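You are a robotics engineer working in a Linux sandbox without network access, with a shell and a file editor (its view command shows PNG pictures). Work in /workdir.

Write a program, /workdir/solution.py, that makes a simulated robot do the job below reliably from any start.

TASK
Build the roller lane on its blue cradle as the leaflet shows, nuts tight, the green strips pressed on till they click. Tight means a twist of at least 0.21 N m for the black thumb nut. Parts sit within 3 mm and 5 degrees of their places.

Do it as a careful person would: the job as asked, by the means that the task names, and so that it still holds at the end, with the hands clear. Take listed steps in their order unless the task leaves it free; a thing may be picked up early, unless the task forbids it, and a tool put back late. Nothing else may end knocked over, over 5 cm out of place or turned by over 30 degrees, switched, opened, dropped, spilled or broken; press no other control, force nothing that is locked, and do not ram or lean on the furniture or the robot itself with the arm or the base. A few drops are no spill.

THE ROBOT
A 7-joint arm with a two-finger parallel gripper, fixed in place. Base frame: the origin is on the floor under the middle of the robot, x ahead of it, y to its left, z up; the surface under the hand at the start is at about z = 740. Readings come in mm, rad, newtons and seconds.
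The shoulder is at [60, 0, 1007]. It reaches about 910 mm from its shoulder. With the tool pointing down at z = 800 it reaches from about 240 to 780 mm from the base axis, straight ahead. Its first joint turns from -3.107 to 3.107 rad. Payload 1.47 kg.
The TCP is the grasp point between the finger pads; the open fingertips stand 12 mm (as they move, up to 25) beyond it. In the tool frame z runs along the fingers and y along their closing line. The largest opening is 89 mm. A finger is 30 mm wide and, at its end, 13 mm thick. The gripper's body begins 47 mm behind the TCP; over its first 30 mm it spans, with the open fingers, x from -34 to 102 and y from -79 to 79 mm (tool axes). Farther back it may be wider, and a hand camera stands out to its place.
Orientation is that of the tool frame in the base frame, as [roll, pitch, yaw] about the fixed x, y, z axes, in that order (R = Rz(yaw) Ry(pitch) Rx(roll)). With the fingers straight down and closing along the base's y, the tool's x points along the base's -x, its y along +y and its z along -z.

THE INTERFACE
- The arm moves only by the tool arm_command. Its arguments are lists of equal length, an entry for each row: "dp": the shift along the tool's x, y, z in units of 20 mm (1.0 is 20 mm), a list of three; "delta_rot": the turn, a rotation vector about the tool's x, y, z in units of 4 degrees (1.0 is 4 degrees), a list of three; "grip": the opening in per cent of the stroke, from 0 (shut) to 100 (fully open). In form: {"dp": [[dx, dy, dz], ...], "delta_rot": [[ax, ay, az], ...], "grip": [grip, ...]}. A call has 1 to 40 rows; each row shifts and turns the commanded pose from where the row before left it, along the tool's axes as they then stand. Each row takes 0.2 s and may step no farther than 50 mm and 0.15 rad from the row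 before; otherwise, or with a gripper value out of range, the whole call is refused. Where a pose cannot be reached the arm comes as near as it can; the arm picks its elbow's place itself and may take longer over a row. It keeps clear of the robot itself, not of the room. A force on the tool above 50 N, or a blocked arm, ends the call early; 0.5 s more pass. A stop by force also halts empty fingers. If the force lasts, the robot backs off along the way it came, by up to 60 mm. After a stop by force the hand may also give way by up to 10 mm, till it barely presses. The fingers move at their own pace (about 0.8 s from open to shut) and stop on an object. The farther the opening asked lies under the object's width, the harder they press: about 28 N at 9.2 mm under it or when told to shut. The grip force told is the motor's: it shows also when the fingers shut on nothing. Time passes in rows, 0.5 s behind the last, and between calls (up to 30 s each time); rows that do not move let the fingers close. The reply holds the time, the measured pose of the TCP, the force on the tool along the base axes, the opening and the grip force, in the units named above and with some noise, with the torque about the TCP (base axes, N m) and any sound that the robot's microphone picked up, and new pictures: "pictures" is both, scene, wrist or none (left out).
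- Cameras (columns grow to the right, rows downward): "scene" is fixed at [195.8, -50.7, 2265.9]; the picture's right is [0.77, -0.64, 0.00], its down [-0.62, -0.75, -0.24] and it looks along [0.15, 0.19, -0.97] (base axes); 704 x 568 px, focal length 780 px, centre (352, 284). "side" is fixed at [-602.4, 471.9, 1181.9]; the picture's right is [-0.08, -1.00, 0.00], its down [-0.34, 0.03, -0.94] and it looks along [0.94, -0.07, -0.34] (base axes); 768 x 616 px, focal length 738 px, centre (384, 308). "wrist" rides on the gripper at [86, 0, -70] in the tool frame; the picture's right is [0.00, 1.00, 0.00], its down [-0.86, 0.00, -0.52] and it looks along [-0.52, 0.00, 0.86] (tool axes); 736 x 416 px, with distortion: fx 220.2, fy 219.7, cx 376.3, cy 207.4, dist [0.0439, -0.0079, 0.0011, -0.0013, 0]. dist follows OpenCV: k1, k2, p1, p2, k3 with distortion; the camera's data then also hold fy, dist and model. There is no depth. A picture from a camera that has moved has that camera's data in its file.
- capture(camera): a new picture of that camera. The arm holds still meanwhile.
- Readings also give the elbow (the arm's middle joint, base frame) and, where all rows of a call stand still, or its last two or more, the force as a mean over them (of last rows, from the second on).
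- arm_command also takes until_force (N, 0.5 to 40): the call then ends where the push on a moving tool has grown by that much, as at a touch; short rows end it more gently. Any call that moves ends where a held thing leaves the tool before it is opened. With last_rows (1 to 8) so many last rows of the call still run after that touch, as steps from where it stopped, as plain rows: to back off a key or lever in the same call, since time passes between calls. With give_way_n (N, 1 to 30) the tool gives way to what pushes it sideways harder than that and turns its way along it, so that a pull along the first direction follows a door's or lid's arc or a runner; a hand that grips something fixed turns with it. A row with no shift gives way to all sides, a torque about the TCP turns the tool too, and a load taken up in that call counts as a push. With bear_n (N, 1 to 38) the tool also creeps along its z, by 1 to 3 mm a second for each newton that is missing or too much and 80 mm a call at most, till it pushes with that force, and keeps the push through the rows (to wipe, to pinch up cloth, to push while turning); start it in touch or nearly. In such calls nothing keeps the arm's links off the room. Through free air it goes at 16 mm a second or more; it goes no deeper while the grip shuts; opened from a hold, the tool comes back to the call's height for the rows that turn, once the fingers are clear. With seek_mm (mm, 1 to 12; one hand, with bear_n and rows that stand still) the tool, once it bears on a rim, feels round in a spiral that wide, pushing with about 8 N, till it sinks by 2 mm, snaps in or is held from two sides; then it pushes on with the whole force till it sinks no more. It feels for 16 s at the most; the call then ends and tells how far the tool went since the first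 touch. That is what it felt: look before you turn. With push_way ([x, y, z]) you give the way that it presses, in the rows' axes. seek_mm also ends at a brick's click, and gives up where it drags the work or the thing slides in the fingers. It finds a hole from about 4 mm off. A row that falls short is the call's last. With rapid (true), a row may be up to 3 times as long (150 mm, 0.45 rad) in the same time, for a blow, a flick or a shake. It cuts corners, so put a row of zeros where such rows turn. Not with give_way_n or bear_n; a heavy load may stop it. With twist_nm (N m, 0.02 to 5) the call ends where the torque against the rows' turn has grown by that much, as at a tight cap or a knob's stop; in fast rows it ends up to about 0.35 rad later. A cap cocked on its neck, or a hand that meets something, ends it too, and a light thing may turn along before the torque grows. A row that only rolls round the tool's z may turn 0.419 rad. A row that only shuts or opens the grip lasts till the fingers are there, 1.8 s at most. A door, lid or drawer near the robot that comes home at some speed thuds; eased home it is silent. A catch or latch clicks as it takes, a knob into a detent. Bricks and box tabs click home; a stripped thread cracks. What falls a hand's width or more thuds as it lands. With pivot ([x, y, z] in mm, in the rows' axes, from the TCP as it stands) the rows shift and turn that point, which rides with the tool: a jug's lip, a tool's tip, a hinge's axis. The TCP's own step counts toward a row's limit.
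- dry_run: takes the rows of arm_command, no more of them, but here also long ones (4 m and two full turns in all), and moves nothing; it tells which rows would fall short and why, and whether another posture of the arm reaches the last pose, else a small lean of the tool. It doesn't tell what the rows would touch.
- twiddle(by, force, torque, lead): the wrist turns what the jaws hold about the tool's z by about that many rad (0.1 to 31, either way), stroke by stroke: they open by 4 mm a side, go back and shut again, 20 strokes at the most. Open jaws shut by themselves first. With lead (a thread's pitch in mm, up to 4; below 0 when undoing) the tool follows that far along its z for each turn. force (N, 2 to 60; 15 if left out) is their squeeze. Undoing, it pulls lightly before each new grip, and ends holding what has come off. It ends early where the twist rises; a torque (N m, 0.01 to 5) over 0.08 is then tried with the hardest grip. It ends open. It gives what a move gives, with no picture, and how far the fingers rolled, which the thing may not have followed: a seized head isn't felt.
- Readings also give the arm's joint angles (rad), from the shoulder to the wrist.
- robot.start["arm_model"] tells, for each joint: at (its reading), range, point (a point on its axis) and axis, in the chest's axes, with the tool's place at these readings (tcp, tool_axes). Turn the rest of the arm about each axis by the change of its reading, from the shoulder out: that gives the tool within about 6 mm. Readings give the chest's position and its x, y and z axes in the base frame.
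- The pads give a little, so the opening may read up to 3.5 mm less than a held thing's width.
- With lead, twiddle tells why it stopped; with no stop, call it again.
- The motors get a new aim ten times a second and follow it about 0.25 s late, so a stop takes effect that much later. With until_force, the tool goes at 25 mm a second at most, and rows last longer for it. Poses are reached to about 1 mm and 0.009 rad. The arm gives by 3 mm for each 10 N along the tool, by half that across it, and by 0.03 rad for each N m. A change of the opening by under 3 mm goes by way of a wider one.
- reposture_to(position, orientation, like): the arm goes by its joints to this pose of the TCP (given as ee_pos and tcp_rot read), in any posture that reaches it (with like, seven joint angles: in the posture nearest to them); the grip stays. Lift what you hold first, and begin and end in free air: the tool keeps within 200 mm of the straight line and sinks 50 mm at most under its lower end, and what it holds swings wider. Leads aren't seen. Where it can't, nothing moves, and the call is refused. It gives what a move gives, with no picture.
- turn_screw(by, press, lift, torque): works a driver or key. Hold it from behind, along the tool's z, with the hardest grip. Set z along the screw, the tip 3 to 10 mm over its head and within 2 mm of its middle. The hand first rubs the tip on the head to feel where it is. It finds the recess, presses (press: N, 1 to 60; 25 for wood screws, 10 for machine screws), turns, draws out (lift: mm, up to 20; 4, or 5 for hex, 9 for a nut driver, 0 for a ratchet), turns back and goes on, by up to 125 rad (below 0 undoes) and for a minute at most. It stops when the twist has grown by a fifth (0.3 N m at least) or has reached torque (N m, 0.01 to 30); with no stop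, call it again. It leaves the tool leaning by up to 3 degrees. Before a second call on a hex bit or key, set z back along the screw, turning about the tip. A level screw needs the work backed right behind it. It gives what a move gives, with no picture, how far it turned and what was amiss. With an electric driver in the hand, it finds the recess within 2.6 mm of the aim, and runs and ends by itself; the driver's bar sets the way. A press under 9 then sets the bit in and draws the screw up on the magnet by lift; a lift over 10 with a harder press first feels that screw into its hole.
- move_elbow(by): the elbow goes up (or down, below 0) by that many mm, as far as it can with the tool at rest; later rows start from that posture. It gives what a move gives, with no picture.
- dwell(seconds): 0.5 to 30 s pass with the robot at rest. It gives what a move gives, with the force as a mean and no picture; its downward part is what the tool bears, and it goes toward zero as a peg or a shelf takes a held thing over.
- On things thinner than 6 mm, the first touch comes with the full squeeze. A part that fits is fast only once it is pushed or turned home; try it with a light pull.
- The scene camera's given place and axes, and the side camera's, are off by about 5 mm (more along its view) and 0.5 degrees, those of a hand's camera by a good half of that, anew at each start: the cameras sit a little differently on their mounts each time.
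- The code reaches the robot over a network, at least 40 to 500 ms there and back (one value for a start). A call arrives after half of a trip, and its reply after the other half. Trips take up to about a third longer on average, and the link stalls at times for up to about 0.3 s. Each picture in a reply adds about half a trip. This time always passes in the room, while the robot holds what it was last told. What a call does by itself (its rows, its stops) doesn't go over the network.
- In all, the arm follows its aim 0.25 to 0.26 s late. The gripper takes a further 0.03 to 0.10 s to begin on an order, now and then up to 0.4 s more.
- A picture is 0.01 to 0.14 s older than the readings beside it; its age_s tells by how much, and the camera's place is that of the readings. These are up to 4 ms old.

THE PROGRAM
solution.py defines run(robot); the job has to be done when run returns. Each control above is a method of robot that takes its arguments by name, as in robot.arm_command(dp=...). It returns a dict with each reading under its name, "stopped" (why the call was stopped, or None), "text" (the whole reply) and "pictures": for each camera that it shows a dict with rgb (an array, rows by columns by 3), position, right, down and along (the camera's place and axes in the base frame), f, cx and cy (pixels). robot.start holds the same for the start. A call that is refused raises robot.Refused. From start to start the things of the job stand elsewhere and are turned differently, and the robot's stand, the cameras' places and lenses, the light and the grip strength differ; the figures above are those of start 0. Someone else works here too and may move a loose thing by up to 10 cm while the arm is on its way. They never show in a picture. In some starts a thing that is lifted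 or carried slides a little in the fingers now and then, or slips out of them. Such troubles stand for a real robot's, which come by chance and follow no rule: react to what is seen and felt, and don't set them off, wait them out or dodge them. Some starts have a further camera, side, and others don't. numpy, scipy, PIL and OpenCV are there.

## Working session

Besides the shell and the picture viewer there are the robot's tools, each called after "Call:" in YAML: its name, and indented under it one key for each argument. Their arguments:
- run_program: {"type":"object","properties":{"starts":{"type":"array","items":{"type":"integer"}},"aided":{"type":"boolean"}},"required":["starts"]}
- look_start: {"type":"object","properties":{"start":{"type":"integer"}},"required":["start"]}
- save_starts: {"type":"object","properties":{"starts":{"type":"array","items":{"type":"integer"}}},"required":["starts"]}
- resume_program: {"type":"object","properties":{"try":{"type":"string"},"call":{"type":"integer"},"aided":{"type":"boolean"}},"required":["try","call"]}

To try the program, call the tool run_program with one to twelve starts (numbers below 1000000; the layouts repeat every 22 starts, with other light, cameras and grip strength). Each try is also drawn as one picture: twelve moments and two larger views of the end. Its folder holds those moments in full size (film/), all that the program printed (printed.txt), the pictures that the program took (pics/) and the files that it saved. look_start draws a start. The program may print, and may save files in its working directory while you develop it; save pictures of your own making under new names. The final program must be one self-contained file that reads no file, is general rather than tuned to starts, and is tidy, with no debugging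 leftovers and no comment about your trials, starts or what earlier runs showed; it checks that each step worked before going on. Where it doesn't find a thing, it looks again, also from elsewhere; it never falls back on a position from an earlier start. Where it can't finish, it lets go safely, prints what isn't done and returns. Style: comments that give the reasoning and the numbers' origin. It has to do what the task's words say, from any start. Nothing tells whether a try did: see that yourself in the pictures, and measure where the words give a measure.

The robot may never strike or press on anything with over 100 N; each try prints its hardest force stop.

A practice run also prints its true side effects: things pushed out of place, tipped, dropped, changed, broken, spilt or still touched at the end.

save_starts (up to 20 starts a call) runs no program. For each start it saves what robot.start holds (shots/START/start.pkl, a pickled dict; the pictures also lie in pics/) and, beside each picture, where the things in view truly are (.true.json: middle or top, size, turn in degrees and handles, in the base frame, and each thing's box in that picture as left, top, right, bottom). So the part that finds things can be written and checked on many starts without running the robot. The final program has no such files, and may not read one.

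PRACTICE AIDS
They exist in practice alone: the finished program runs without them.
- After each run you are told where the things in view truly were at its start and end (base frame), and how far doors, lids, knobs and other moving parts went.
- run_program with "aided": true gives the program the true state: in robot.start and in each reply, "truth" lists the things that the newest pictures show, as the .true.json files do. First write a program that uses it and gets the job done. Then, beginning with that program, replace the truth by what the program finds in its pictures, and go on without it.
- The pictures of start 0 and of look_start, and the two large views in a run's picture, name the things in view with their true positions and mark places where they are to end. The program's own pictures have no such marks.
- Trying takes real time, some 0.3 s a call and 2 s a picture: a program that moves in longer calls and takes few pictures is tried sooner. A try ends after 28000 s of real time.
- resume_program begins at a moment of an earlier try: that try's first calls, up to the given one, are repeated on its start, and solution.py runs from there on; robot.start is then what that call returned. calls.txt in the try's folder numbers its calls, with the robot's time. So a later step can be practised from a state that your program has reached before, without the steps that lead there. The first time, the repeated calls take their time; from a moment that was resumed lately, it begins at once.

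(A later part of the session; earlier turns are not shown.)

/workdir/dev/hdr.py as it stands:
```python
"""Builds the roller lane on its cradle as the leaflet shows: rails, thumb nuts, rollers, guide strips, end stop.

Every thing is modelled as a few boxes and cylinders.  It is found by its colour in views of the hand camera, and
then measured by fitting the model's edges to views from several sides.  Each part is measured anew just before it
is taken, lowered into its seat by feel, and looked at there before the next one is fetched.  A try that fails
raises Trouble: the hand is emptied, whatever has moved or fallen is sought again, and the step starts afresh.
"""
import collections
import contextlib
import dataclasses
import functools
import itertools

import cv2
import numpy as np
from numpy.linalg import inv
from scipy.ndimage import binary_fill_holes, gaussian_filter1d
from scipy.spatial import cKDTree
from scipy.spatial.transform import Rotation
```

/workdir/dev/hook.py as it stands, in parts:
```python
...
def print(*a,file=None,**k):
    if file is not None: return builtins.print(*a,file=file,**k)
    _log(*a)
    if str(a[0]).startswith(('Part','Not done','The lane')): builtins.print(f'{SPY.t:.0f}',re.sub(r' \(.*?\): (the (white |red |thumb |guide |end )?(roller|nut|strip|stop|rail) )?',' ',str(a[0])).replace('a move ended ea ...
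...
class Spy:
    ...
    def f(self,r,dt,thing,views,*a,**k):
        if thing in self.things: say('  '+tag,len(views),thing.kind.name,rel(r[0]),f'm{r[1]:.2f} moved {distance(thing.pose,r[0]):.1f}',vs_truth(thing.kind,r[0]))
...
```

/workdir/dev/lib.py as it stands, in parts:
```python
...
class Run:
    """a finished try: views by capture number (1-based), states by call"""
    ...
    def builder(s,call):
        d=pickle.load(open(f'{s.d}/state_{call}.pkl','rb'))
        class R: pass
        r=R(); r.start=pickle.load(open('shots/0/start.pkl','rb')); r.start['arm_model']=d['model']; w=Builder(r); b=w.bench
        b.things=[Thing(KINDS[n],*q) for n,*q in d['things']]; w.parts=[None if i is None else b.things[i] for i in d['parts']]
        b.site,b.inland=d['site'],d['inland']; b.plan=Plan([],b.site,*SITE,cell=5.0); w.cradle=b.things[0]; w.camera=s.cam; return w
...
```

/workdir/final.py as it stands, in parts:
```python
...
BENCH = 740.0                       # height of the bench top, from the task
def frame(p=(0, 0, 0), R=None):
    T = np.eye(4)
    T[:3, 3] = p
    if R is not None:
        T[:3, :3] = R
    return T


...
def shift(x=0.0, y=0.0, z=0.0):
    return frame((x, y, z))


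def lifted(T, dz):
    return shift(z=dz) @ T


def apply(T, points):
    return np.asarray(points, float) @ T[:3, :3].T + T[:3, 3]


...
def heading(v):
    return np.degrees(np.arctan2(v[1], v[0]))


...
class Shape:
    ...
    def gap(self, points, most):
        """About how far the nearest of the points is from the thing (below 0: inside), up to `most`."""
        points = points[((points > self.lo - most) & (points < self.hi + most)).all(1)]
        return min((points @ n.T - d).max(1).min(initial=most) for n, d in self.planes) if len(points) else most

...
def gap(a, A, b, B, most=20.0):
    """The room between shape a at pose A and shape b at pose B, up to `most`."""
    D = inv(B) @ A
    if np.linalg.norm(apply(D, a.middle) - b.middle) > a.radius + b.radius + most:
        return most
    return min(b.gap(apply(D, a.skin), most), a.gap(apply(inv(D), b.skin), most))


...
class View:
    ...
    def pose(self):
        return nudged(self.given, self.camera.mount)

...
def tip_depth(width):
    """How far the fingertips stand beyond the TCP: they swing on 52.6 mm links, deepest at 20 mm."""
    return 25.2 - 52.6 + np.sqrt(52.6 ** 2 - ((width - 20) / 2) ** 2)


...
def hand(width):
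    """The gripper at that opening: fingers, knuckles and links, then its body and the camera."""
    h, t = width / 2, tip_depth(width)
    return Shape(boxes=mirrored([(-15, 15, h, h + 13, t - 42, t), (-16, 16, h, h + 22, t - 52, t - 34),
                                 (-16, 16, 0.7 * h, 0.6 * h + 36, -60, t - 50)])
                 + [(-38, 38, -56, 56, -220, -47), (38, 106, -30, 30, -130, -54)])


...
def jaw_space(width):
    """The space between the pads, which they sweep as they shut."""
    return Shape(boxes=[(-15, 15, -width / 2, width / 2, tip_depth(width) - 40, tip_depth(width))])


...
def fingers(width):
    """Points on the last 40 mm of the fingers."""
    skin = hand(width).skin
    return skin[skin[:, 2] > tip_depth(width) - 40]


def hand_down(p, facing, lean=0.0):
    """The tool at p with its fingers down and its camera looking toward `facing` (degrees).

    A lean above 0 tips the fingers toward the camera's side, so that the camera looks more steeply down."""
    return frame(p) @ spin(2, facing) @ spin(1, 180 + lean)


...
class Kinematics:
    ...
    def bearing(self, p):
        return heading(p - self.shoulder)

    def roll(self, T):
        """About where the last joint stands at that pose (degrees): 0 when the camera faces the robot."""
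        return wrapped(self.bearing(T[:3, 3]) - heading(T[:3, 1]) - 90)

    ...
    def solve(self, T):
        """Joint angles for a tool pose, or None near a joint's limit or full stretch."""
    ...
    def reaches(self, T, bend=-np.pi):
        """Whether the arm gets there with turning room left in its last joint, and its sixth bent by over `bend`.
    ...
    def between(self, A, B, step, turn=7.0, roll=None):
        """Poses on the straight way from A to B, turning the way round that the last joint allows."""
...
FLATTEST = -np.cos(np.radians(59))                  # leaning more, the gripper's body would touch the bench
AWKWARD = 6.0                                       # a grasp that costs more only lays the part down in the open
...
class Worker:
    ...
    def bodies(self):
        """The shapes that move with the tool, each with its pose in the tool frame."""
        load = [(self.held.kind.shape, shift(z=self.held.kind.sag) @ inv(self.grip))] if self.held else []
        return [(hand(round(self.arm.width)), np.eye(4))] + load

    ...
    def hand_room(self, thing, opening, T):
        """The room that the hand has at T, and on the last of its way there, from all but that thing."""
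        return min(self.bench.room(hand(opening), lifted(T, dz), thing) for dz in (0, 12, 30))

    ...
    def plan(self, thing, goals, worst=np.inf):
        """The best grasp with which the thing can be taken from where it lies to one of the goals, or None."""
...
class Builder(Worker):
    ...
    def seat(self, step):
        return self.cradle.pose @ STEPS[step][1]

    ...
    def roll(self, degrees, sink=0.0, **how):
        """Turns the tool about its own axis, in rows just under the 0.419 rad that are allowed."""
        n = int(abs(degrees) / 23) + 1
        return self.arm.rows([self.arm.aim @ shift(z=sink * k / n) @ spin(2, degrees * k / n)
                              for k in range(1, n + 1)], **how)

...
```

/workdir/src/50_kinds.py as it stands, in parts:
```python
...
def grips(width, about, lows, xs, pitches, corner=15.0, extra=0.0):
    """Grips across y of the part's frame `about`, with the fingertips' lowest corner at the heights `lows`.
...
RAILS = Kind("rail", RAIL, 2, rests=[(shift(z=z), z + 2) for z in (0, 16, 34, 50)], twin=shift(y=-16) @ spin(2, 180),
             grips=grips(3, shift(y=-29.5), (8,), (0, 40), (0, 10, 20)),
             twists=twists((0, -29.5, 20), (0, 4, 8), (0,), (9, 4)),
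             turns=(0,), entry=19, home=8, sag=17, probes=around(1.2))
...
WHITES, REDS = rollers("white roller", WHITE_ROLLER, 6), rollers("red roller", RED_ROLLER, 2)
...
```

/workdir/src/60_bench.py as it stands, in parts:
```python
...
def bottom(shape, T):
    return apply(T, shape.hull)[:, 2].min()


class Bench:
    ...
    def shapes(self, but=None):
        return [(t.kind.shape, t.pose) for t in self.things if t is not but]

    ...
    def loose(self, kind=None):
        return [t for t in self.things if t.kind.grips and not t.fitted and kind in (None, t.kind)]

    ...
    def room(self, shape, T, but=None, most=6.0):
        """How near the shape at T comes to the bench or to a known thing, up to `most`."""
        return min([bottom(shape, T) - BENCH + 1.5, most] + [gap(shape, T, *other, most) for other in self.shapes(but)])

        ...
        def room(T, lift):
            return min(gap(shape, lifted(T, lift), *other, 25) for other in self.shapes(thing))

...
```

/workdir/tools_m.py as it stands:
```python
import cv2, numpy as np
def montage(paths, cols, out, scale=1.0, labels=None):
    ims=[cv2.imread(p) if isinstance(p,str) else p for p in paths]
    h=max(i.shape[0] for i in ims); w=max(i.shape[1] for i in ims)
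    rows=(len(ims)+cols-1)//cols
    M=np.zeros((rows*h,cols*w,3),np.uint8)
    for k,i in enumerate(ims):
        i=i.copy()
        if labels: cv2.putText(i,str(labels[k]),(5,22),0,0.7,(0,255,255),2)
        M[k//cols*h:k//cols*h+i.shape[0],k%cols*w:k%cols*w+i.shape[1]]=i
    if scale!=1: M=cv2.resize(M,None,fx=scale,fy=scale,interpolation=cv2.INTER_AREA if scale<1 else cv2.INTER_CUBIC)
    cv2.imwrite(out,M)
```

```bash
cd /workdir && export OMP_NUM_THREADS=1 OPENBLAS_NUM_THREADS=1 && cat > tmp/r1.py <<'E'
exec(open('dev/lib.py').read())
r=Run('032_start268'); w=r.builder(1145); b=w.bench; kin=w.kin
st=pickle.load(open('runs/032_start268/state_1145.pkl','rb'))
print('shoulder',kin.shoulder,'wrist',kin.wrist, 'site sh',apply(inv(b.site),kin.shoulder))
t=b.loose(REDS)[0]; print(t.pose[:3,3],heading(t.pose[:3,0]),kin.bearing(t.middle),np.linalg.norm((t.middle-kin.shoulder)[:2]))
import collections
c=collections.Counter(); kind=t.kind
near = [(shape, inv(T)) for shape, T in b.shapes(t) if gap(shape, T, kind.shape, t.pose, 45) < 45]
best=[]
for cost,i,twist,opening in kind.options:
    _,grip,width=kind.grips[i]; tool=t.pose@twist@grip
    x,y,z=apply(inv(tool),kin.shoulder); d=np.hypot(np.hypot(x, y) - np.hypot(*kin.wrist[:2]), z - kin.wrist[2])
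    if d>646: c['far']+=1; best.append(d); continue
    if tool[2,2]>FLATTEST: c['flat']+=1; continue
    if bottom(hand(opening),tool)<BENCH+.5: c['bench']+=1; continue
    if not kin.reaches(tool): c['reach']+=1; continue
    if not kin.reaches(lifted(tool,60)): c['reach60']+=1; continue
    if any(shape.gap(apply(D @ tool, fingers(opening)), 1) < 0.5 for shape, D in near): c['near']+=1; continue
    c['ok']+=1; print(round(cost,1),opening,round(d),round(w.hand_room(t,opening,tool),1),round(b.room(jaw_space(opening),tool,t),1),round(b.room(kind.shape,lifted(t.pose@twist,2),t,0),1),gap(hand(opening),tool,kind.shape,t.pose))
print(c,min(best))
# farthest fingertip contact for a leaning, shut hand
for lean in (0,20,30,40,45,50,55,59,65):
  for turn,sgn in ((180,-1),(0,1)):
    far=0
    for d in range(600,950,5):
        p=kin.shoulder*(1,1,0)+(d,0,BENCH+22)
        T=hand_down(p,turn,sgn*lean)@shift(z=-tip_depth(0)); T=lifted(T,BENCH+22-fingers(0).dot(T[2,:3]).min()-T[2,3])
        if kin.solve(T) is not None: far=d; q=kin.solve(T); bt=bottom(hand(0),T)-BENCH
    print(lean,turn,far,q,round(bt,1))
E
python3 tmp/r1.py
```

```text
shoulder [  60.1    0.1 1006.9] wrist [  64.58  -39.99 -246.81] site sh [ 233.37 -333.03  266.53]
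[603.45 656.27 750.97] -69.81271083155293 50.37328127667587 851.9287038027975
9.7 52 643 2.7 -0.7 -3.4 2.9254837097993907
10.6 52 632 0.8 -7.0 -3.4 -1.56928071064074
10.7 47 643 0.3 -1.0 -3.4 1.040768903163933
10.8 52 642 2.6 -0.2 -3.4 3.3032643827707027
10.9 52 633 2.5 -0.9 -3.5 3.2032820681341896
11.3 52 638 -5.6 4.9 -3.4 3.6072610838293997
11.7 52 632 2.3 -7.0 -3.4 -1.2348178530363043
11.7 44 643 -1.2 -0.9 -3.4 -0.1189536522664909
11.8 52 643 0.6 -5.2 -3.4 -2.166023647319733
11.8 52 644 2.5 3.8 -3.5 5.534558752398937
11.8 47 642 0.3 -0.2 -3.4 2.0832851151932807
11.9 47 633 2.1 -0.8 -3.5 1.8102862601939496
12.0 52 633 4.3 -0.9 -3.5 4.282295497444242
12.3 65 626 4.3 0.6 -5.2 0.8438353864910972
12.3 47 638 -5.6 4.5 -3.4 2.4072582777556235
12.8 47 644 2.2 3.6 -3.5 4.054148193763087
12.8 44 642 -0.9 -0.2 -3.4 0.7116890151389175
12.9 65 640 4.4 -2.7 -5.2 -2.4524497175331845
12.9 52 622 0.5 -9.4 -3.5 -0.6331028224199144
12.9 52 643 0.6 -4.8 -3.4 -1.561182077581826
12.9 52 643 4.6 6.0 -3.5 6.340374922952673
12.9 44 633 0.7 -0.8 -3.5 0.5792059190484729
13.0 47 633 2.2 -1.0 -3.5 2.3014942774488745
13.2 65 613 4.5 -9.3 -5.2 -2.9451233320830426
13.2 65 638 3.8 6.0 -5.2 6.729489535875146
13.3 60 626 4.3 0.6 -5.2 -0.7968322435009547
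13.3 44 638 -5.6 4.3 -3.4 1.661557821745813
13.4 65 625 5.8 2.1 -5.2 1.8480743252623988
13.5 65 620 3.6 -0.1 -5.2 2.2878028008967473
13.5 65 632 3.6 1.4 -5.2 -0.46714968956422
13.6 65 635 1.5 -13.2 -5.2 -2.618137540215102
13.8 65 645 2.1 -13.7 -5.2 -4.854943138947849
13.8 44 644 2.1 3.5 -3.5 2.827434425675886
13.9 78 641 6.0 -1.2 -4.5 -1.8713025887146975
13.9 60 640 3.7 -2.7 -5.2 -4.521971086351497
13.9 47 622 0.5 -7.0 -3.5 -2.706337836828375
13.9 47 643 4.4 5.8 -3.5 4.327434425675786
13.9 65 604 -4.8 -8.6 -5.2 -3.0682185187494966
13.9 65 622 -5.9 5.2 -5.2 2.236920030527621
14.0 65 640 6.0 -1.6 -5.2 -2.1203048905150084
14.0 44 633 1.2 -0.7 -3.5 1.296468538987849
14.2 60 613 4.5 -9.3 -5.2 -5.2412823051082995
14.2 60 638 3.8 6.0 -5.2 4.229489535875146
14.3 65 613 6.0 -7.8 -5.2 -2.647199117785302
14.3 65 638 5.3 6.0 -5.2 6.729489535875107
14.3 57 626 4.3 0.8 -5.2 -1.7795703901105622
14.4 65 608 3.6 -10.0 -5.2 -2.4524497175330424
14.4 65 620 3.6 -8.5 -5.2 -2.98607348771759
14.4 65 633 3.5 5.0 -5.2 5.653428118368296
14.4 65 644 3.6 5.0 -5.2 5.825532218843605
14.4 60 625 5.8 2.1 -5.2 0.32946809380426245
14.5 78 619 4.3 1.4 -4.5 -0.7617691737097658
14.5 60 620 3.1 0.7 -5.2 0.5659326404591987
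14.5 60 632 3.1 1.3 -5.2 -2.004161708126933
14.6 65 620 5.8 1.5 -5.2 2.7889367865074064
14.6 65 632 5.7 2.9 -5.2 0.6094954013992258
14.7 60 635 1.5 -13.2 -5.2 -3.1345637766331933
14.8 78 627 6.0 -13.4 -4.5 1.7288039513101054
14.8 60 645 1.4 -13.7 -5.2 -6.293312131049483
14.8 65 635 -5.8 6.0 -5.2 2.996968595855453
14.8 65 627 0.6 -13.7 -5.2 -0.39125689498649185
14.8 65 644 2.3 -12.6 -5.2 -4.302564485342991
14.9 72 641 6.0 -1.2 -4.5 -2.4056080114932925
14.9 57 640 3.4 -2.7 -5.2 -4.628774268162955
14.9 44 643 4.3 5.7 -3.5 3.4463419978903325
14.9 60 604 -4.8 -7.5 -5.2 -5.2412823051081645
14.9 60 622 -5.9 5.7 -5.2 0.989263098006063
15.0 78 641 6.0 -0.1 -4.5 -0.6556506864501817
15.0 60 640 5.9 -1.6 -5.2 -3.528774268162831
15.1 78 637 6.0 -1.3 -4.5 0.8907105977784511
15.1 78 645 6.0 -1.1 -4.5 -2.0240564139763464
15.2 57 613 4.5 -9.1 -5.2 -6.0999738531679455
15.2 57 638 3.8 6.0 -5.2 3.4118906749257008
15.2 65 646 2.6 5.0 -5.2 -0.2582000147133332
15.2 65 607 0.5 -14.3 -5.2 -4.884173834534366
15.3 60 613 6.0 -7.8 -5.2 -4.59997385316791
15.3 60 638 5.3 6.0 -5.2 5.5574815024666435
15.4 78 605 4.8 -8.5 -4.5 -2.5705672035985723
15.4 60 608 3.1 -9.0 -5.2 -4.620304890515008
15.4 60 620 3.1 -8.5 -5.2 -5.260670704561733
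15.4 78 632 3.9 6.0 -4.5 5.539415668429854
15.4 60 633 3.1 4.5 -5.2 3.6124349194694823
15.4 60 644 3.1 4.4 -5.2 4.822687092133684
15.4 57 625 5.8 2.0 -5.2 -0.6532700528053415
15.5 65 607 5.4 -8.4 -5.2 -2.120304890514994
15.5 65 619 5.8 -7.0 -5.2 -2.7606707045619316
15.5 65 633 5.0 6.0 -5.2 6.272606531816809
15.5 65 644 5.6 6.0 -5.2 6.497513709650391
15.5 72 619 4.3 1.4 -4.5 -2.6759582870465515
15.5 57 620 2.8 1.4 -5.2 -0.46915896451865
15.5 57 632 2.8 1.4 -5.2 -2.921387741776895
15.6 78 618 5.9 2.9 -4.5 -0.17567972998036652
15.6 60 620 5.3 1.4 -5.2 1.6328958216824052
15.6 60 632 5.3 2.9 -5.2 -0.9275166171634872
15.7 57 635 0.4 -13.2 -5.2 -3.7245196855636635
15.7 78 616 5.5 1.3 -4.5 0.07534822152832987
15.7 78 621 3.4 1.6 -4.5 -0.8702333729809197
15.8 72 627 6.0 -13.4 -4.5 -0.1125431038901823
15.8 57 645 0.8 -13.7 -5.2 -6.370939149911095
15.8 60 635 -5.8 5.7 -5.2 0.6009843132215238
15.8 78 627 6.0 -12.3 -4.5 3.6340598396357535
15.8 60 644 1.9 -12.6 -5.2 -5.129060850088891
15.9 70 641 6.0 -1.2 -4.5 -3.4056080114932925
15.9 57 604 -4.8 -7.5 -5.2 -6.0999738531678105
15.9 57 622 -5.9 5.4 -5.2 0.3694714706604092
15.9 78 624 6.0 -13.4 -4.5 3.7409560025624558
15.9 78 632 6.0 -13.2 -4.5 -2.0956239346584518
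16.0 72 641 6.0 -0.1 -4.5 -2.470502074595544
16.0 57 640 5.6 -1.6 -5.2 -4.226774548952676
16.1 72 637 5.6 -1.3 -4.5 -1.6222283408890732
16.1 72 645 5.6 -1.1 -4.5 -3.040750039378702
16.1 78 598 -5.2 -10.4 -4.5 -1.4915739511122723
16.1 78 617 -5.5 3.8 -4.5 0.2573737520962922
16.2 78 637 6.0 -0.2 -4.5 1.419925573873826
16.2 78 645 6.0 0.0 -4.5 -2.495200557910819
16.2 78 646 3.5 6.0 -4.5 0.9672883932363128
16.2 60 646 2.6 4.5 -5.2 -2.6546805027476292
16.2 78 592 5.2 -14.6 -4.5 2.4415589709495187
16.3 57 613 6.0 -7.8 -5.2 -5.668682579169342
16.3 57 638 5.3 6.0 -5.2 4.59575000588497
16.4 65 645 4.2 6.0 -5.2 0.8125775359055964
16.4 65 607 2.1 -14.6 -5.2 -4.345645325053152
16.4 72 605 4.8 -8.5 -4.5 -2.2772990038119865
16.4 57 608 2.8 -8.5 -5.2 -5.4173181292173105
16.4 57 620 2.8 -8.5 -5.2 -6.4733661693608155
16.4 72 632 3.9 6.0 -4.5 4.420127046374844
16.4 57 633 2.8 4.2 -5.2 3.022479010539012
16.4 57 644 2.8 4.2 -5.2 3.681569118728703
16.5 78 605 6.0 -7.0 -4.5 -1.325747591187071
16.5 60 607 5.0 -8.4 -5.2 -3.861683210606877
16.5 60 619 5.3 -7.0 -5.2 -5.026633830639383
16.5 78 632 5.5 6.0 -4.5 6.2552764325835994
16.5 60 633 5.0 6.0 -5.2 5.0094650182533975
16.5 60 644 5.3 6.0 -5.2 5.181569118728703
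16.5 70 619 4.3 1.4 -4.5 -3.1461793706641634
16.6 78 603 5.5 -8.6 -4.5 -0.010421915299259954
16.6 78 608 3.1 -8.3 -4.5 -3.315154550059013
16.6 78 630 4.4 6.0 -4.5 6.516049329500664
16.6 78 635 3.6 6.0 -4.5 3.973228961205642
16.6 72 618 5.9 2.9 -4.5 -2.108471679252329
16.6 57 620 5.0 1.5 -5.2 0.5978042167045583
16.6 57 632 5.0 2.9 -5.2 -1.8447426508134477
16.7 72 616 4.5 1.3 -4.5 -1.4403199446035106
16.7 72 621 3.4 1.6 -4.5 -3.4319586779129736
16.8 70 627 6.0 -13.4 -4.5 -0.6668669367003588
16.8 78 616 6.0 2.9 -4.5 1.161813738134743
16.8 78 621 5.0 3.1 -4.5 -0.6448305898251334
16.8 57 635 -5.8 5.4 -5.2 -0.5916954527204918
16.9 72 627 6.0 -12.3 -4.5 1.007583613852745
16.9 57 644 1.8 -12.6 -5.2 -5.586323022688667
16.9 72 624 5.6 -13.4 -4.5 1.4070111366381397
16.9 72 632 5.6 -13.2 -4.5 -3.9369709898587395
17.0 70 641 6.0 -0.1 -4.5 -2.4254926241322536
17.0 78 585 -4.7 -14.6 -4.5 -1.7819992454033518
17.0 78 631 -6.0 6.0 -4.5 3.548826078050407
17.0 78 623 6.0 -12.3 -4.5 4.648225656211817
17.0 78 632 6.0 -12.1 -4.5 -0.19036804633261895
17.1 70 637 5.2 -1.3 -4.5 -2.622228340889073
17.1 70 645 5.2 -1.1 -4.5 -3.7179220137388853
17.1 72 598 -5.2 -9.5 -4.5 -2.9040973062202227
17.1 72 617 -5.5 4.6 -4.5 -0.8830058374295628
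17.2 72 637 6.0 -0.2 -4.5 -1.088336188897138
17.2 72 645 6.0 0.0 -4.5 -2.717922013738921
17.2 72 646 3.5 6.0 -4.5 -1.7231153453654802
17.2 57 646 2.6 4.2 -5.2 -4.132807481953017
17.2 72 592 5.1 -14.6 -4.5 0.6002119157492309
17.3 78 599 -6.9 -10.2 -4.5 -3.925801517907715
17.3 78 618 -6.7 4.3 -4.5 -0.43195867791292386
17.4 78 645 5.0 6.0 -4.5 2.11375543596559
17.4 60 645 4.2 6.0 -5.2 -1.541794390671214
17.4 78 591 6.0 -14.5 -4.5 3.9971938895599486
17.4 60 607 1.4 -14.6 -5.2 -5.611066613406127
17.4 70 605 4.8 -8.5 -4.5 -3.1727367178872896
17.4 70 632 3.9 6.0 -4.5 3.81113367216199
17.4 78 634 3.7 -0.1 -4.5 2.5837019526599008
17.4 78 643 3.4 6.0 -4.5 -0.15482698289650187
17.4 78 589 4.9 -14.4 -4.5 5.319435288564273
17.4 78 594 2.9 -14.9 -4.5 -0.6403396677911708
17.5 72 605 6.0 -7.0 -4.5 -2.085912746792991
17.5 57 607 4.9 -8.4 -5.2 -4.494679257557921
17.5 57 619 5.0 -7.0 -5.2 -6.214453749825651
17.5 72 632 5.5 6.0 -4.5 4.907391085004434
17.5 57 633 5.0 6.0 -5.2 3.5094650182533975
17.5 57 644 5.0 6.0 -5.2 5.005827825064657
17.6 72 603 4.5 -8.6 -4.5 -1.8105623608868233
17.6 72 608 3.1 -8.3 -4.5 -4.5137249187834865
17.6 72 630 4.4 5.9 -4.5 3.6806863883367242
17.6 72 635 3.6 5.9 -4.5 3.1363105867949077
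17.6 70 618 5.9 2.9 -4.5 -2.61103480135038
17.7 78 602 6.0 -7.0 -4.5 1.9116638111028905
17.7 78 607 4.8 -6.8 -4.5 -2.3446165160009436
17.7 78 629 6.0 6.0 -4.5 6.8917079053849015
17.7 78 634 5.1 6.0 -4.5 4.997516425536382
17.7 70 616 4.2 1.3 -4.5 -1.974937588471061
17.7 70 621 3.4 1.6 -4.5 -4.15482698289663
17.8 72 616 6.0 2.9 -4.5 -0.33367820843535334
17.8 72 621 5.0 3.1 -4.5 -2.726914770026296
17.9 70 627 6.0 -12.3 -4.5 0.3304169171948246
17.9 70 624 5.2 -13.4 -4.5 0.4070111366381397
17.9 70 632 5.2 -13.2 -4.5 -4.491294822668916
18.0 78 614 2.3 3.0 -4.5 3.0982050262748437
18.0 78 624 2.3 3.5 -4.4 -0.5023298498430009
18.0 72 585 -4.7 -14.9 -4.5 -3.6233463006036395
18.0 72 631 -6.0 6.0 -4.5 0.588623940673827
18.0 72 623 6.0 -12.3 -4.5 2.7855104505354547
18.0 72 632 6.0 -12.1 -4.5 -2.0317151015329067
18.1 70 598 -5.2 -8.9 -4.5 -3.818953064924507
18.1 70 617 -5.5 4.8 -4.5 -1.396872548050645
18.2 70 637 6.0 -0.2 -4.5 -1.862249166786647
18.2 70 645 6.0 0.0 -4.5 -3.4293752506759745
18.2 78 586 -7.1 -14.5 -4.5 -3.1398130133863553
18.2 78 632 -6.5 4.4 -4.5 3.1142876887841524
18.2 70 646 3.5 6.0 -4.5 -2.724998393258094
18.2 70 592 4.7 -14.6 -4.5 0.04588808293905444
18.2 78 621 3.7 -12.2 -4.5 6.34078434163515
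18.2 78 637 3.7 -11.8 -4.4 -2.9506861907671293
18.3 72 599 -6.9 -9.6 -4.5 -4.384540649284297
18.3 72 618 -6.7 3.7 -4.5 -2.419053116012627
18.4 72 645 5.0 6.0 -4.5 -0.5008608327223296
18.4 57 645 4.2 6.0 -5.2 -2.8955892682446684
18.4 72 591 6.0 -14.6 -4.5 2.155846834359661
18.4 57 607 0.9 -14.6 -5.2 -6.370939149911102
18.4 72 634 2.7 -0.1 -4.5 0.18754658308512262
18.4 72 643 3.4 5.9 -4.5 -2.4190531160125417
18.4 72 589 4.2 -14.4 -4.5 3.2767059108535967
18.4 72 594 2.9 -14.9 -4.5 -2.4816867229914585
18.5 70 605 6.0 -7.0 -4.5 -2.646811672232033
18.5 70 632 5.5 6.0 -4.5 4.907391085004434
18.5 78 643 4.9 6.0 -4.5 0.5809468839873588
18.5 78 589 5.8 -14.4 -4.5 6.480623872702667
18.5 78 594 4.5 -15.0 -4.5 0.9152952508193444
18.6 70 603 4.2 -8.6 -4.5 -2.395305556817726
18.6 70 608 3.1 -8.3 -4.5 -5.009020149821545
18.6 70 630 4.2 5.6 -4.5 2.9404020987639647
18.6 70 635 3.6 5.6 -4.5 2.67404349999836
18.7 72 602 6.0 -7.0 -4.5 -0.8521340812048521
18.7 72 607 4.8 -6.8 -4.5 -3.5490675408830334
18.7 72 629 6.0 6.0 -4.5 5.050360850184614
18.7 72 634 5.1 6.0 -4.5 3.817540082810144
18.8 70 616 6.0 2.9 -4.5 -0.8822841593099131
18.8 70 621 5.0 3.1 -4.5 -3.4190531160127478
18.9 78 601 2.3 -6.9 -4.5 2.583701952659858
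18.9 78 611 2.3 -6.4 -4.4 -4.5227799771334
18.9 78 628 2.3 5.0 -4.5 5.633052480553857
18.9 78 638 2.3 5.0 -4.4 2.975995825575378
19.0 70 585 -4.7 -14.9 -4.5 -4.177670133413816
19.0 70 631 -6.0 6.0 -4.5 -0.40831058473865056
19.0 70 623 6.0 -12.3 -4.5 1.7855104505354547
19.0 70 632 6.0 -12.1 -4.5 -2.586038934343083
19.2 72 586 -7.1 -14.7 -4.5 -5.757745997382795
19.2 72 632 -6.5 3.7 -4.5 2.1519046618686133
19.2 72 621 2.7 -12.2 -4.5 4.199356009219592
19.2 72 637 2.7 -11.8 -4.4 -5.460540923979721
19.3 70 599 -6.9 -9.1 -4.5 -5.009020149821652
19.3 70 618 -6.7 3.5 -4.5 -2.967496848698012
19.4 70 645 5.0 6.0 -4.5 -1.5027438806149434
19.4 70 591 6.0 -14.6 -4.5 1.6015230015494843
19.4 70 634 2.5 -0.1 -4.5 -0.8124534169148774
19.4 70 643 3.4 5.6 -4.5 -3.4190531160125417
19.4 70 589 3.8 -14.4 -4.5 2.4846789283999726
19.4 70 594 2.9 -14.9 -4.5 -3.036010555801635
19.5 72 643 4.9 6.0 -4.5 -2.088957509790106
19.5 72 589 5.3 -14.6 -4.5 4.181496188201308
19.5 72 594 4.5 -15.0 -4.5 -0.9260518043809434
19.7 70 602 6.0 -7.0 -4.5 -1.5668222755995487
19.7 70 607 4.8 -6.8 -4.5 -3.717922013738871
19.7 70 629 6.0 6.0 -4.5 4.496037017374437
19.7 70 634 5.1 6.0 -4.5 3.624505046627526
19.8 78 641 2.3 5.0 -4.5 0.12122346281829266
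19.8 78 587 2.3 -14.7 -4.5 8.023177713505941
19.8 78 598 1.9 -14.9 -4.4 -1.9397443041457159
20.2 70 586 -7.1 -14.7 -4.5 -6.337277613642087
20.2 70 632 -6.5 3.5 -4.5 1.115169341153793
20.2 70 621 2.5 -12.2 -4.5 3.6450321764094156
20.2 70 637 2.5 -11.8 -4.4 -6.014864756789898
20.5 70 643 4.9 6.0 -4.5 -2.6302405829385833
20.5 70 589 5.2 -14.6 -4.5 3.327765393334925
20.5 70 594 4.5 -15.0 -4.5 -1.4803756371911199
Counter({'far': 44922, 'bench': 1514, 'ok': 278, 'reach': 87, 'near': 71}) 646.0057098999142
0 180 720 [ 0.    1.23  0.    0.63 -0.    1.28  0.  ] 22.0
0 0 0 [ 0.    1.23  0.    0.63 -0.    1.28  0.  ] 22.0
20 180 620 [ 0.    1.18  0.    0.68 -0.    1.63  0.  ] 22.0
20 0 0 [ 0.    1.18  0.    0.68 -0.    1.63  0.  ] 22.0
30 180 0 [ 0.    1.18  0.    0.68 -0.    1.63  0.  ] 22.0
30 0 0 [ 0.    1.18  0.    0.68 -0.    1.63  0.  ] 22.0
40 180 0 [ 0.    1.18  0.    0.68 -0.    1.63  0.  ] 22.0
40 0 0 [ 0.    1.18  0.    0.68 -0.    1.63  0.  ] 22.0
45 180 0 [ 0.    1.18  0.    0.68 -0.    1.63  0.  ] 22.0
45 0 0 [ 0.    1.18  0.    0.68 -0.    1.63  0.  ] 22.0
50 180 0 [ 0.    1.18  0.    0.68 -0.    1.63  0.  ] 22.0
50 0 0 [ 0.    1.18  0.    0.68 -0.    1.63  0.  ] 22.0
55 180 0 [ 0.    1.18  0.    0.68 -0.    1.63  0.  ] 22.0
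55 0 0 [ 0.    1.18  0.    0.68 -0.    1.63  0.  ] 22.0
59 180 0 [ 0.    1.18  0.    0.68 -0.    1.63  0.  ] 22.0
59 0 0 [ 0.    1.18  0.    0.68 -0.    1.63  0.  ] 22.0
65 180 0 [ 0.    1.18  0.    0.68 -0.    1.63  0.  ] 22.0
65 0 0 [ 0.    1.18  0.    0.68 -0.    1.63  0.  ] 22.0
```

```bash
cd /workdir && sed -n 1,70p runs/032_start274/log.txt | cut -c1-200
```

```text
51 #27 p12 discover 11 False 28s missing {}
       cradle [ 3.9  0.2 -0.3] y0.3 p0.1 r0.0
       rail [ -5.3 162.5  -0.1] y-0.9 p-0.1 r0.2
       rail [  2.7 237.5   0.1] y0.4 p-0.0 r0.1
       leaflet [-48.  278.1   6. ] y2.1 p-0.1 r60.2
       guide strip [349.  236.7  -0.3] y92.5 p0.2 r-2.7
       guide strip [535.5  72.3  -0.5] y75.0 p0.1 r-0.0
       end stop [227.5 182.8   8.3] y66.1 p-0.1 r0.0
       holder [227.5 182.8   8.3] y66.1 p-0.1 r0.0
       red roller [-159.5   55.2   10.6] y112.1 p-0.0 r0.1
       red roller [-314.3  -10.7   22.2] y90.4 p-0.0 r-0.0
       white roller [-458.7  125.    11. ] y33.6 p-0.0 r0.0
       white roller [-322.1  115.2   20.7] y169.6 p-2.9 r-0.0
       white roller [-452.9  -17.7   11.4] y56.6 p-0.1 r0.0
       white roller [-202.  -100.1   11.1] y14.3 p-0.1 r-0.0
       white roller [-222.8  134.9   22.7] y90.5 p-0.3 r0.3
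       white roller [-268.1   -8.8   22.7] y90.7 p-0.5 r-0.0
       thumb nut [414.9  28.9  -0.8] y0.0 p-0.1 r-0.0
       thumb nut [244.5 -51.4  -0.5] y0.0 p-0.1 r-0.0
       thumb nut [291.6  42.1  -0.5] y0.0 p-0.0 r-0.0
       thumb nut [318.8 -86.   -0.7] y0.0 p-0.1 r-0.0
       tray [-291.8   63.4    0.1] y0.3 p-0.1 r-0.0
51 #27 p12 mount [ 3.8 -0.4  1.4] [-0.11, 0.06, -0.36] [0.3, -0.5]
51 #27 p12 ==== STEP 1 rail
51 #27 p12 PICK red roller [-159.5   55.2   10.6] y112.1 p-0.0 r0.1
90 #35 p15   measure 3 red roller [-159.2   56.4   10.7] y112.0 p0.0 r0.1 m0.92 moved 1.3 
94 #39 p16   follow 1 red roller [-158.9   55.5   10.7] y112.0 p0.0 r0.1 m0.80 moved 1.0 
94 #39 p16   measure 4 red roller [-159.    55.9   10.7] y112.1 p0.0 r0.1 m0.89 moved 0.5 
103 #46 p16   feel False [-159.6   55.7   31.3] y111.9 p-0.1 r0.2 F [0.2, -0.4, -0.8] M [-0.02, 0.0, 0.03]
103 #46 p16 PUT DOWN [300. 140.  11.] y90.0 p-0.0 r-0.0
115 #50 p16   feel False [300.  139.4  29.7] y89.8 p-0.2 r-0.0 F [0.0, -0.2, -1.3] M [0.02, 0.0, 0.01]
115 #51 p17   slide [-1.   0.  -0.5] 0 deg planned 
120 #54 p17   feel True [301.  140.9  10.3] y89.8 p-0.1 r0.1 F [-0.5, -1.0, 0.1] M [-0.01, -0.03, 0.01]
123 #56 p17 PICK white roller [-202.  -100.1   11.1] y14.3 p-0.1 r-0.0
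133 #65 p20   measure 3 white roller [-202.6 -100.1   10.9] y14.3 p-0.1 r-0.0 m0.67 moved 0.6 
133 #65 p20   plan white roller [-38.    0.   17.5] dir [0.0, -0.0, -1.0] 34 cost 2.8 roll -42 0.1s
138 #69 p21   follow 1 white roller [-201.4  -99.6   10.8] y14.2 p-0.1 r-0.0 m0.99 moved 1.3 
138 #69 p21   measure 4 white roller [-202.4 -100.    11. ] y14.3 p-0.1 r-0.0 m0.79 moved 0.3 
147 #76 p21   feel False [-202.7 -101.1   31.6] y14.1 p0.1 r0.0 F [0.4, 0.7, -1.2] M [0.06, -0.03, 0.03]
147 #76 p21 PUT DOWN [410. 140.  11.] y-90.0 p0.0 r0.0
162 #81 p21   feel False [408.5 141.   29.5] y-89.6 p-0.2 r0.0 F [0.2, 0.5, -0.3] M [-0.03, 0.0, 0.0]
162 #82 p22   slide [-1.  0. -2.] 0 deg planned 
168 #86 p22   feel True [410.8 140.7  12.2] y-89.6 p-0.2 r0.1 F [0.5, 0.0, 0.0] M [-0.01, 0.02, 0.01]
170 #88 p22 PICK rail [ -5.3 162.5  -0.1] y-0.9 p-0.1 r0.2
181 #97 p25   measure 3 rail [ -5.2 162.3   0.1] y-1.0 p-0.1 r0.1 m0.98 moved 0.3 
181 #97 p25   follow 3 tray [-291.6   63.5    0.3] y0.3 p-0.1 r-0.0 m0.81 moved 0.3 
187 #101 p26   follow 1 rail [ -5.2 162.3  -0. ] y-1.1 p-0.1 r0.1 m0.97 moved 0.1 
187 #101 p26   measure 4 rail [ -5.2 162.3   0.1] y-1.0 p-0.1 r0.1 m0.98 moved 0.0 
197 #108 p26   feel False [ -5.6 162.5  20. ] y-1.0 p0.1 r0.1 F [0.0, 0.2, -2.1] M [0.01, 0.01, 0.02]
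200 #111 p26   feel False [ 2.1 80.4 66. ] y0.3 p0.1 r0.2 F [-0.3, -0.5, -2.0] M [0.02, 0.02, -0.01]
200 #112 p27   cradle match 0.66 share 0.57
212 #116 p27   feel True [ 3.7 79.  16. ] y0.3 p0.1 r0.2 F [0.2, -0.4, -2.7] M [0.0, -0.02, -0.01]
225 #126 p30   follow 3 cradle [ 3.8  0.3 -0.4] y0.4 p0.1 r0.0 m0.64 moved 0.2 
225 #126 p30   measure 3 rail [ 3.  80.  15.9] y0.4 p-0.0 r-0.0 m0.96 moved 1.0 
225 #126 p30 ==== STEP 2 rail
225 #126 p30 PICK rail [  2.7 237.5   0.1] y0.4 p-0.0 r0.1
233 #134 p33   measure 3 rail [  2.8 237.3  -0.2] y0.4 p-0.0 r0.2 m0.98 moved 0.3 
233 #134 p33   follow 3 tray [-291.5   59.4    0.1] y0.3 p-0.1 r-0.1 m0.63 moved 4.1 
239 #138 p34   follow 1 rail [  2.8 237.3  -0.2] y0.3 p0.0 r0.2 m0.97 moved 0.1 
239 #138 p34   measure 4 rail [  2.8 237.3  -0.2] y0.4 p-0.0 r0.2 m0.97 moved 0.0 
247 #143 p34   feel False [  2.4 237.3  20. ] y0.5 p-0.1 r0.2 F [-0.9, 0.2, -2.3] M [-0.02, 0.03, 0.0]
Part 2 (rail): there is no clear way.
247 #143 p34 PUT DOWN [  2.8 237.3  -0.2] y0.4 p-0.0 r0.2
259 #146 p34   feel False [  2.3 237.2  35.8] y0.5 p0.1 r0.2 F [-0.1, -1.2, -2.3] M [0.02, 0.03, 0.04]
266 #151 p35   feel True [  3.5 238.7  -0.2] y0.5 p0.1 r0.2 F [-0.3, 0.5, 1.1] M [-0.21, 0.06, -0.06]
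277 #160 p38   follow 3 cradle [ 4.   0.5 -0.3] y0.3 p-0.0 r0.0 m0.68 moved 0.3 
277 #160 p38 ==== STEP 2 rail
277 #160 p38 PICK rail [  2.8 237.3  -0.2] y0.4 p-0.0 r0.2
285 #168 p41   measure 3 rail [  3.2 237.6  -0.6] y0.5 p-0.0 r0.1 m0.99 moved 0.7 
285 #168 p41   follow 3 tray [-291.6   59.5    0.1] y0.3 p-0.2 r-0.0 m0.64 moved 0.2 
```

View /workdir/runs/032_start274/film.png

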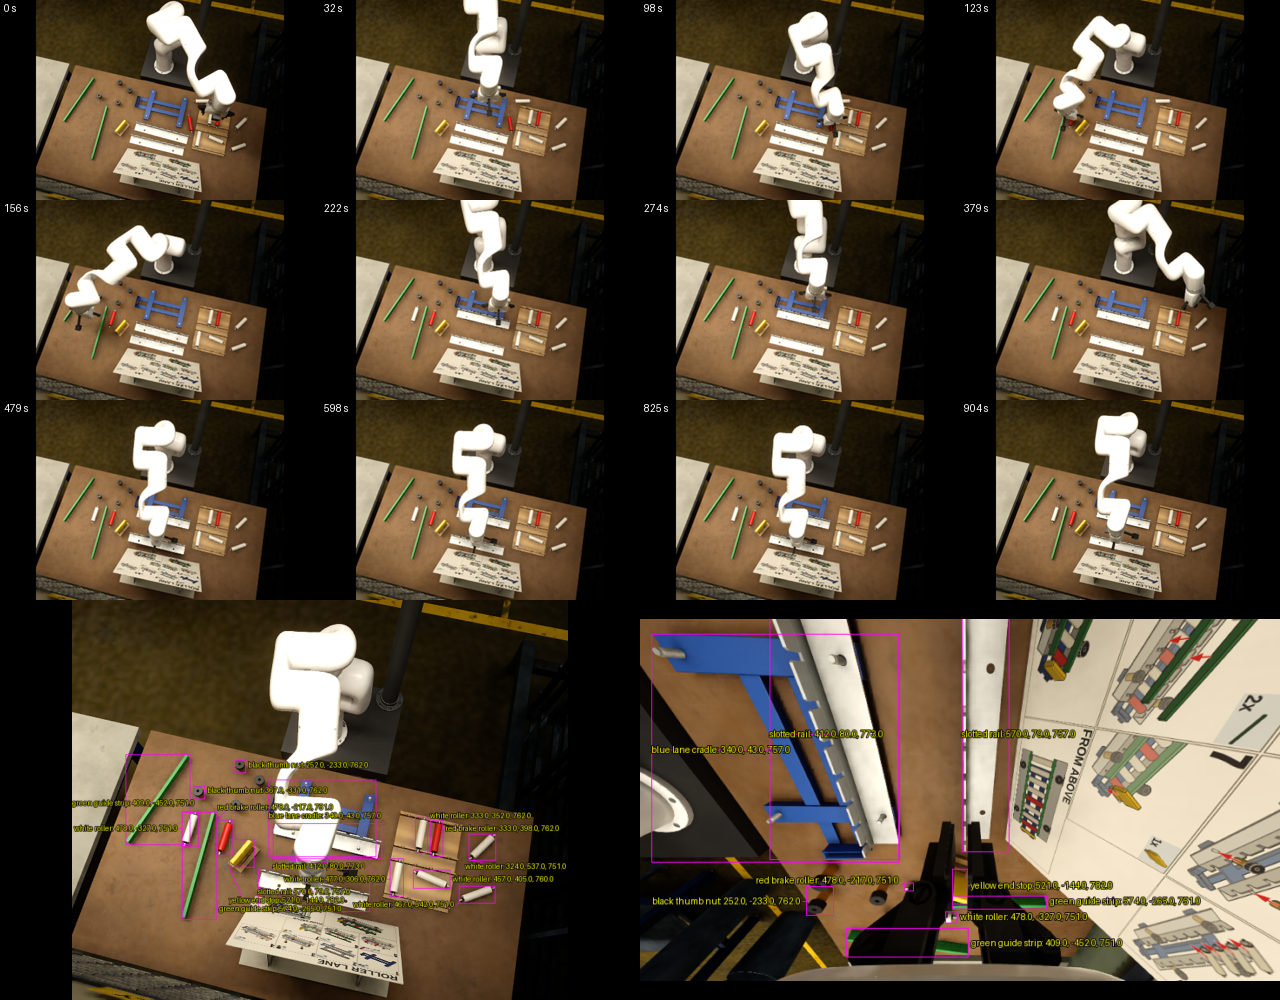

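```bash
cd /workdir && export OMP_NUM_THREADS=1 OPENBLAS_NUM_THREADS=1 && cat > tmp/r2.py <<'E'
exec(open('dev/lib.py').read())
import os,re
rows=[]
for d in sorted(glob.glob('runs/0*_start*')):
    fs=sorted(glob.glob(d+'/state_*.pkl'),key=lambda f:int(f.split('_')[-1][:-4]))
    if not fs: continue
    try: s=pickle.load(open(fs[0],'rb'))
    except Exception: continue
    if s['step']!=0: continue
    n=int(d.split('start')[1]); sh=np.array([60,0,1007.])
    ds=sorted([(round(np.linalg.norm((t[1][:3,3]-sh)[:2])),t[0][:3]) for t in s['things'] if t[0] not in('leaflet','tray','holder','cradle')])[::-1]
    L=[t[1] for t in s['things'] if t[0]=='leaflet']
    rows.append((n%22,n,d[5:8],apply(inv(s['site']),sh)[:2].round().tolist(),ds[:2],apply(inv(s['site']),L[0][:3,3])[:2].round().tolist() if L else None))
last=None
for r in sorted(rows):
    if r[1]>=220 and int(r[2])>=23: print(*r)
E
python3 tmp/r2.py
```

```text
0 220 023 [-27.0, -399.0] [(707, 'gui'), (703, 'red')] [-1.0, 302.0]
0 242 027 [-24.0, -398.0] [(707, 'gui'), (701, 'red')] [1.0, 301.0]
0 264 031 [-26.0, -398.0] [(708, 'gui'), (704, 'red')] [3.0, 303.0]
1 221 023 [35.0, -379.0] [(717, 'red'), (713, 'whi')] [-37.0, 310.0]
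1 243 027 [29.0, -379.0] [(716, 'red'), (712, 'whi')] [-34.0, 311.0]
1 265 031 [31.0, -380.0] [(716, 'red'), (713, 'whi')] [-37.0, 308.0]
2 222 023 [73.0, -447.0] [(800, 'whi'), (786, 'red')] [113.0, 332.0]
2 244 027 [73.0, -450.0] [(801, 'whi'), (789, 'red')] [115.0, 331.0]
2 266 031 [74.0, -449.0] [(801, 'whi'), (788, 'red')] [115.0, 331.0]
3 223 023 [-29.0, -400.0] [(729, 'thu'), (701, 'whi')] [1.0, 297.0]
3 245 027 [-28.0, -402.0] [(730, 'thu'), (701, 'whi')] [-1.0, 296.0]
3 267 031 [-25.0, -399.0] [(729, 'thu'), (701, 'whi')] [9.0, 298.0]
4 224 023 [228.0, -335.0] [(852, 'red'), (802, 'red')] [15.0, 300.0]
4 246 030 [232.0, -330.0] [(853, 'red'), (819, 'whi')] [10.0, 302.0]
4 268 032 [233.0, -333.0] [(854, 'red'), (804, 'red')] [18.0, 302.0]
5 225 023 [-67.0, -282.0] [(695, 'thu'), (647, 'thu')] [-62.0, 328.0]
5 247 030 [-73.0, -282.0] [(696, 'thu'), (649, 'thu')] [-66.0, 328.0]
5 269 032 [-72.0, -280.0] [(698, 'thu'), (651, 'thu')] [-63.0, 330.0]
6 226 023 [25.0, -446.0] [(781, 'whi'), (720, 'thu')] [17.0, 321.0]
6 248 030 [21.0, -447.0] [(779, 'whi'), (721, 'thu')] [13.0, 320.0]
6 270 032 [23.0, -448.0] [(780, 'whi'), (721, 'thu')] [15.0, 319.0]
7 227 023 [86.0, -382.0] [(754, 'whi'), (689, 'whi')] [3.0, 313.0]
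7 249 030 [76.0, -382.0] [(753, 'whi'), (689, 'whi')] [-1.0, 313.0]
7 271 032 [80.0, -381.0] [(754, 'whi'), (690, 'whi')] [1.0, 315.0]
8 228 023 [-124.0, -331.0] [(777, 'thu'), (672, 'gui')] [68.0, 312.0]
8 250 030 [-118.0, -335.0] [(776, 'thu'), (672, 'gui')] [80.0, 309.0]
8 272 032 [-115.0, -335.0] [(775, 'thu'), (671, 'gui')] [75.0, 309.0]
9 229 023 [76.0, -450.0] [(803, 'whi'), (772, 'whi')] [127.0, 318.0]
9 251 030 [76.0, -451.0] [(802, 'whi'), (772, 'whi')] [127.0, 315.0]
9 273 032 [70.0, -449.0] [(800, 'whi'), (772, 'whi')] [124.0, 318.0]
10 230 026 [78.0, -281.0] [(678, 'whi'), (599, 'whi')] [-50.0, 278.0]
10 252 030 [79.0, -279.0] [(677, 'whi'), (597, 'whi')] [-51.0, 279.0]
10 274 032 [86.0, -279.0] [(678, 'whi'), (599, 'whi')] [-48.0, 278.0]
11 231 026 [-31.0, -396.0] [(730, 'gui'), (696, 'red')] [112.0, 304.0]
11 253 030 [-30.0, -396.0] [(729, 'gui'), (697, 'red')] [112.0, 304.0]
11 275 032 [-30.0, -401.0] [(730, 'gui'), (698, 'red')] [111.0, 301.0]
12 232 026 [-29.0, -449.0] [(760, 'whi'), (717, 'gui')] [122.0, 296.0]
12 254 030 [-28.0, -449.0] [(761, 'whi'), (720, 'gui')] [125.0, 296.0]
12 276 032 [-24.0, -446.0] [(760, 'whi'), (717, 'gui')] [127.0, 298.0]
13 233 026 [-20.0, -338.0] [(646, 'thu'), (635, 'thu')] [-107.0, 286.0]
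13 255 030 [-20.0, -327.0] [(646, 'thu'), (635, 'thu')] [-103.0, 296.0]
13 277 032 [-20.0, -332.0] [(646, 'thu'), (635, 'thu')] [-110.0, 291.0]
14 234 026 [86.0, -381.0] [(731, 'red'), (728, 'whi')] [102.0, 280.0]
14 256 031 [78.0, -383.0] [(729, 'red'), (726, 'whi')] [97.0, 277.0]
14 278 032 [83.0, -382.0] [(728, 'red'), (726, 'whi')] [103.0, 279.0]
15 235 026 [107.0, -334.0] [(764, 'whi'), (740, 'whi')] [-3.0, 376.0]
15 257 031 [118.0, -340.0] [(763, 'whi'), (743, 'whi')] [6.0, 371.0]
15 279 032 [119.0, -340.0] [(761, 'whi'), (742, 'whi')] [5.0, 369.0]
16 236 026 [-77.0, -395.0] [(760, 'thu'), (706, 'whi')] [57.0, 288.0]
16 258 031 [-81.0, -400.0] [(763, 'thu'), (705, 'whi')] [54.0, 284.0]
17 237 026 [25.0, -395.0] [(746, 'thu'), (697, 'whi')] [-68.0, 309.0]
17 259 031 [22.0, -400.0] [(747, 'thu'), (698, 'whi')] [-72.0, 305.0]
18 238 027 [29.0, -382.0] [(715, 'whi'), (675, 'whi')] [112.0, 329.0]
18 260 031 [31.0, -381.0] [(716, 'whi'), (678, 'whi')] [117.0, 329.0]
19 239 027 [24.0, -499.0] [(778, 'whi'), (751, 'gui')] [89.0, 315.0]
19 261 031 [23.0, -497.0] [(779, 'whi'), (751, 'whi')] [85.0, 317.0]
20 240 027 [-30.0, -398.0] [(714, 'thu'), (706, 'whi')] [-12.0, 337.0]
20 262 031 [-29.0, -403.0] [(713, 'thu'), (705, 'whi')] [-10.0, 332.0]
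21 241 027 [30.0, -330.0] [(667, 'whi'), (618, 'whi')] [-48.0, 300.0]
21 263 031 [31.0, -330.0] [(669, 'whi'), (620, 'whi')] [-49.0, 301.0]
```

```bash
cd /workdir && export OMP_NUM_THREADS=1 OPENBLAS_NUM_THREADS=1 && cat > tmp/r3.py <<'E'
exec(open('dev/lib.py').read())
r=Run('032_start274'); w=r.builder(126); b=w.bench; kin=w.kin
t=b.loose(RAILS)[0]; g=w.plan(t,[w.seat(1)],AWKWARD); print(g.cost,kin.roll(g.tool),kin.roll(g.goal@g.grip))
w.held,w.grip,w.width=t,g.grip,3; w.arm.width=3; w.arm.aim=lifted(g.tool,20); w.arm.roll=kin.roll(g.tool)
start,goal=w.arm.aim,lifted(g.goal,50)@g.grip; bodies=w.bodies()
def over(T, height): return lifted(T, max(0, BENCH + height - min(bottom(s, T @ D) for s, D in bodies)))
def over_cradle(T): return frame((*b.site[:2, 3], T[2, 3]), T[:3, :3])
for detour in (np.copy,over_cradle):
  for h in (50,80,125,200,290):
    A,B=over(start,h),over(goal,h); stops=[A,detour(A),detour(B),B]
    way=[T for P,Q in zip(stops,stops[1:]) for T in kin.between(P,Q,15,4,w.arm.roll)]
    rooms=np.array([[[gap(s,T@D,o.kind.shape,o.pose,14) for o in b.things if o is not t] for s,D in bodies] for T in way])
    i=np.unravel_index(rooms.argmin(),rooms.shape)
    print(detour.__name__,h,len(way),round(rooms.min(),1),i[:2],[o for o in b.things if o is not t][i[2]].kind.name,[k for k,T in enumerate(way) if kin.solve(T) is None][:10],(rooms.min((1,2))<14).nonzero()[0][:12])
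E
python3 tmp/r3.py
```

```text
0.8064628038748064 -80.64628038748064 109.34152312803894
copy 50 138 -0.5 (np.int64(86), np.int64(1)) rail [62, 63, 64, 65, 66] [ 9 10 11 12 13 14 15 16 17 18 19 20]
copy 80 138 14 (np.int64(0), np.int64(0)) cradle [62, 63, 64, 65, 66] []
copy 125 138 14 (np.int64(0), np.int64(0)) cradle [62, 63, 64, 65, 66] []
copy 200 138 14 (np.int64(0), np.int64(0)) cradle [62, 63, 64, 65, 66] []
copy 290 138 14 (np.int64(0), np.int64(0)) cradle [62, 63, 64, 65, 66] []
over_cradle 50 151 -0.5 (np.int64(101), np.int64(1)) rail [75, 76, 77, 78, 79] [ 9 10 11 12 13 14 15 16 17 18 19 20]
over_cradle 80 151 14 (np.int64(0), np.int64(0)) cradle [75, 76, 77, 78, 79] []
over_cradle 125 151 14 (np.int64(0), np.int64(0)) cradle [75, 76, 77, 78, 79] []
over_cradle 200 151 14 (np.int64(0), np.int64(0)) cradle [75, 76, 77, 78, 79] []
over_cradle 290 151 14 (np.int64(0), np.int64(0)) cradle [75, 76, 77, 78, 79] []
```

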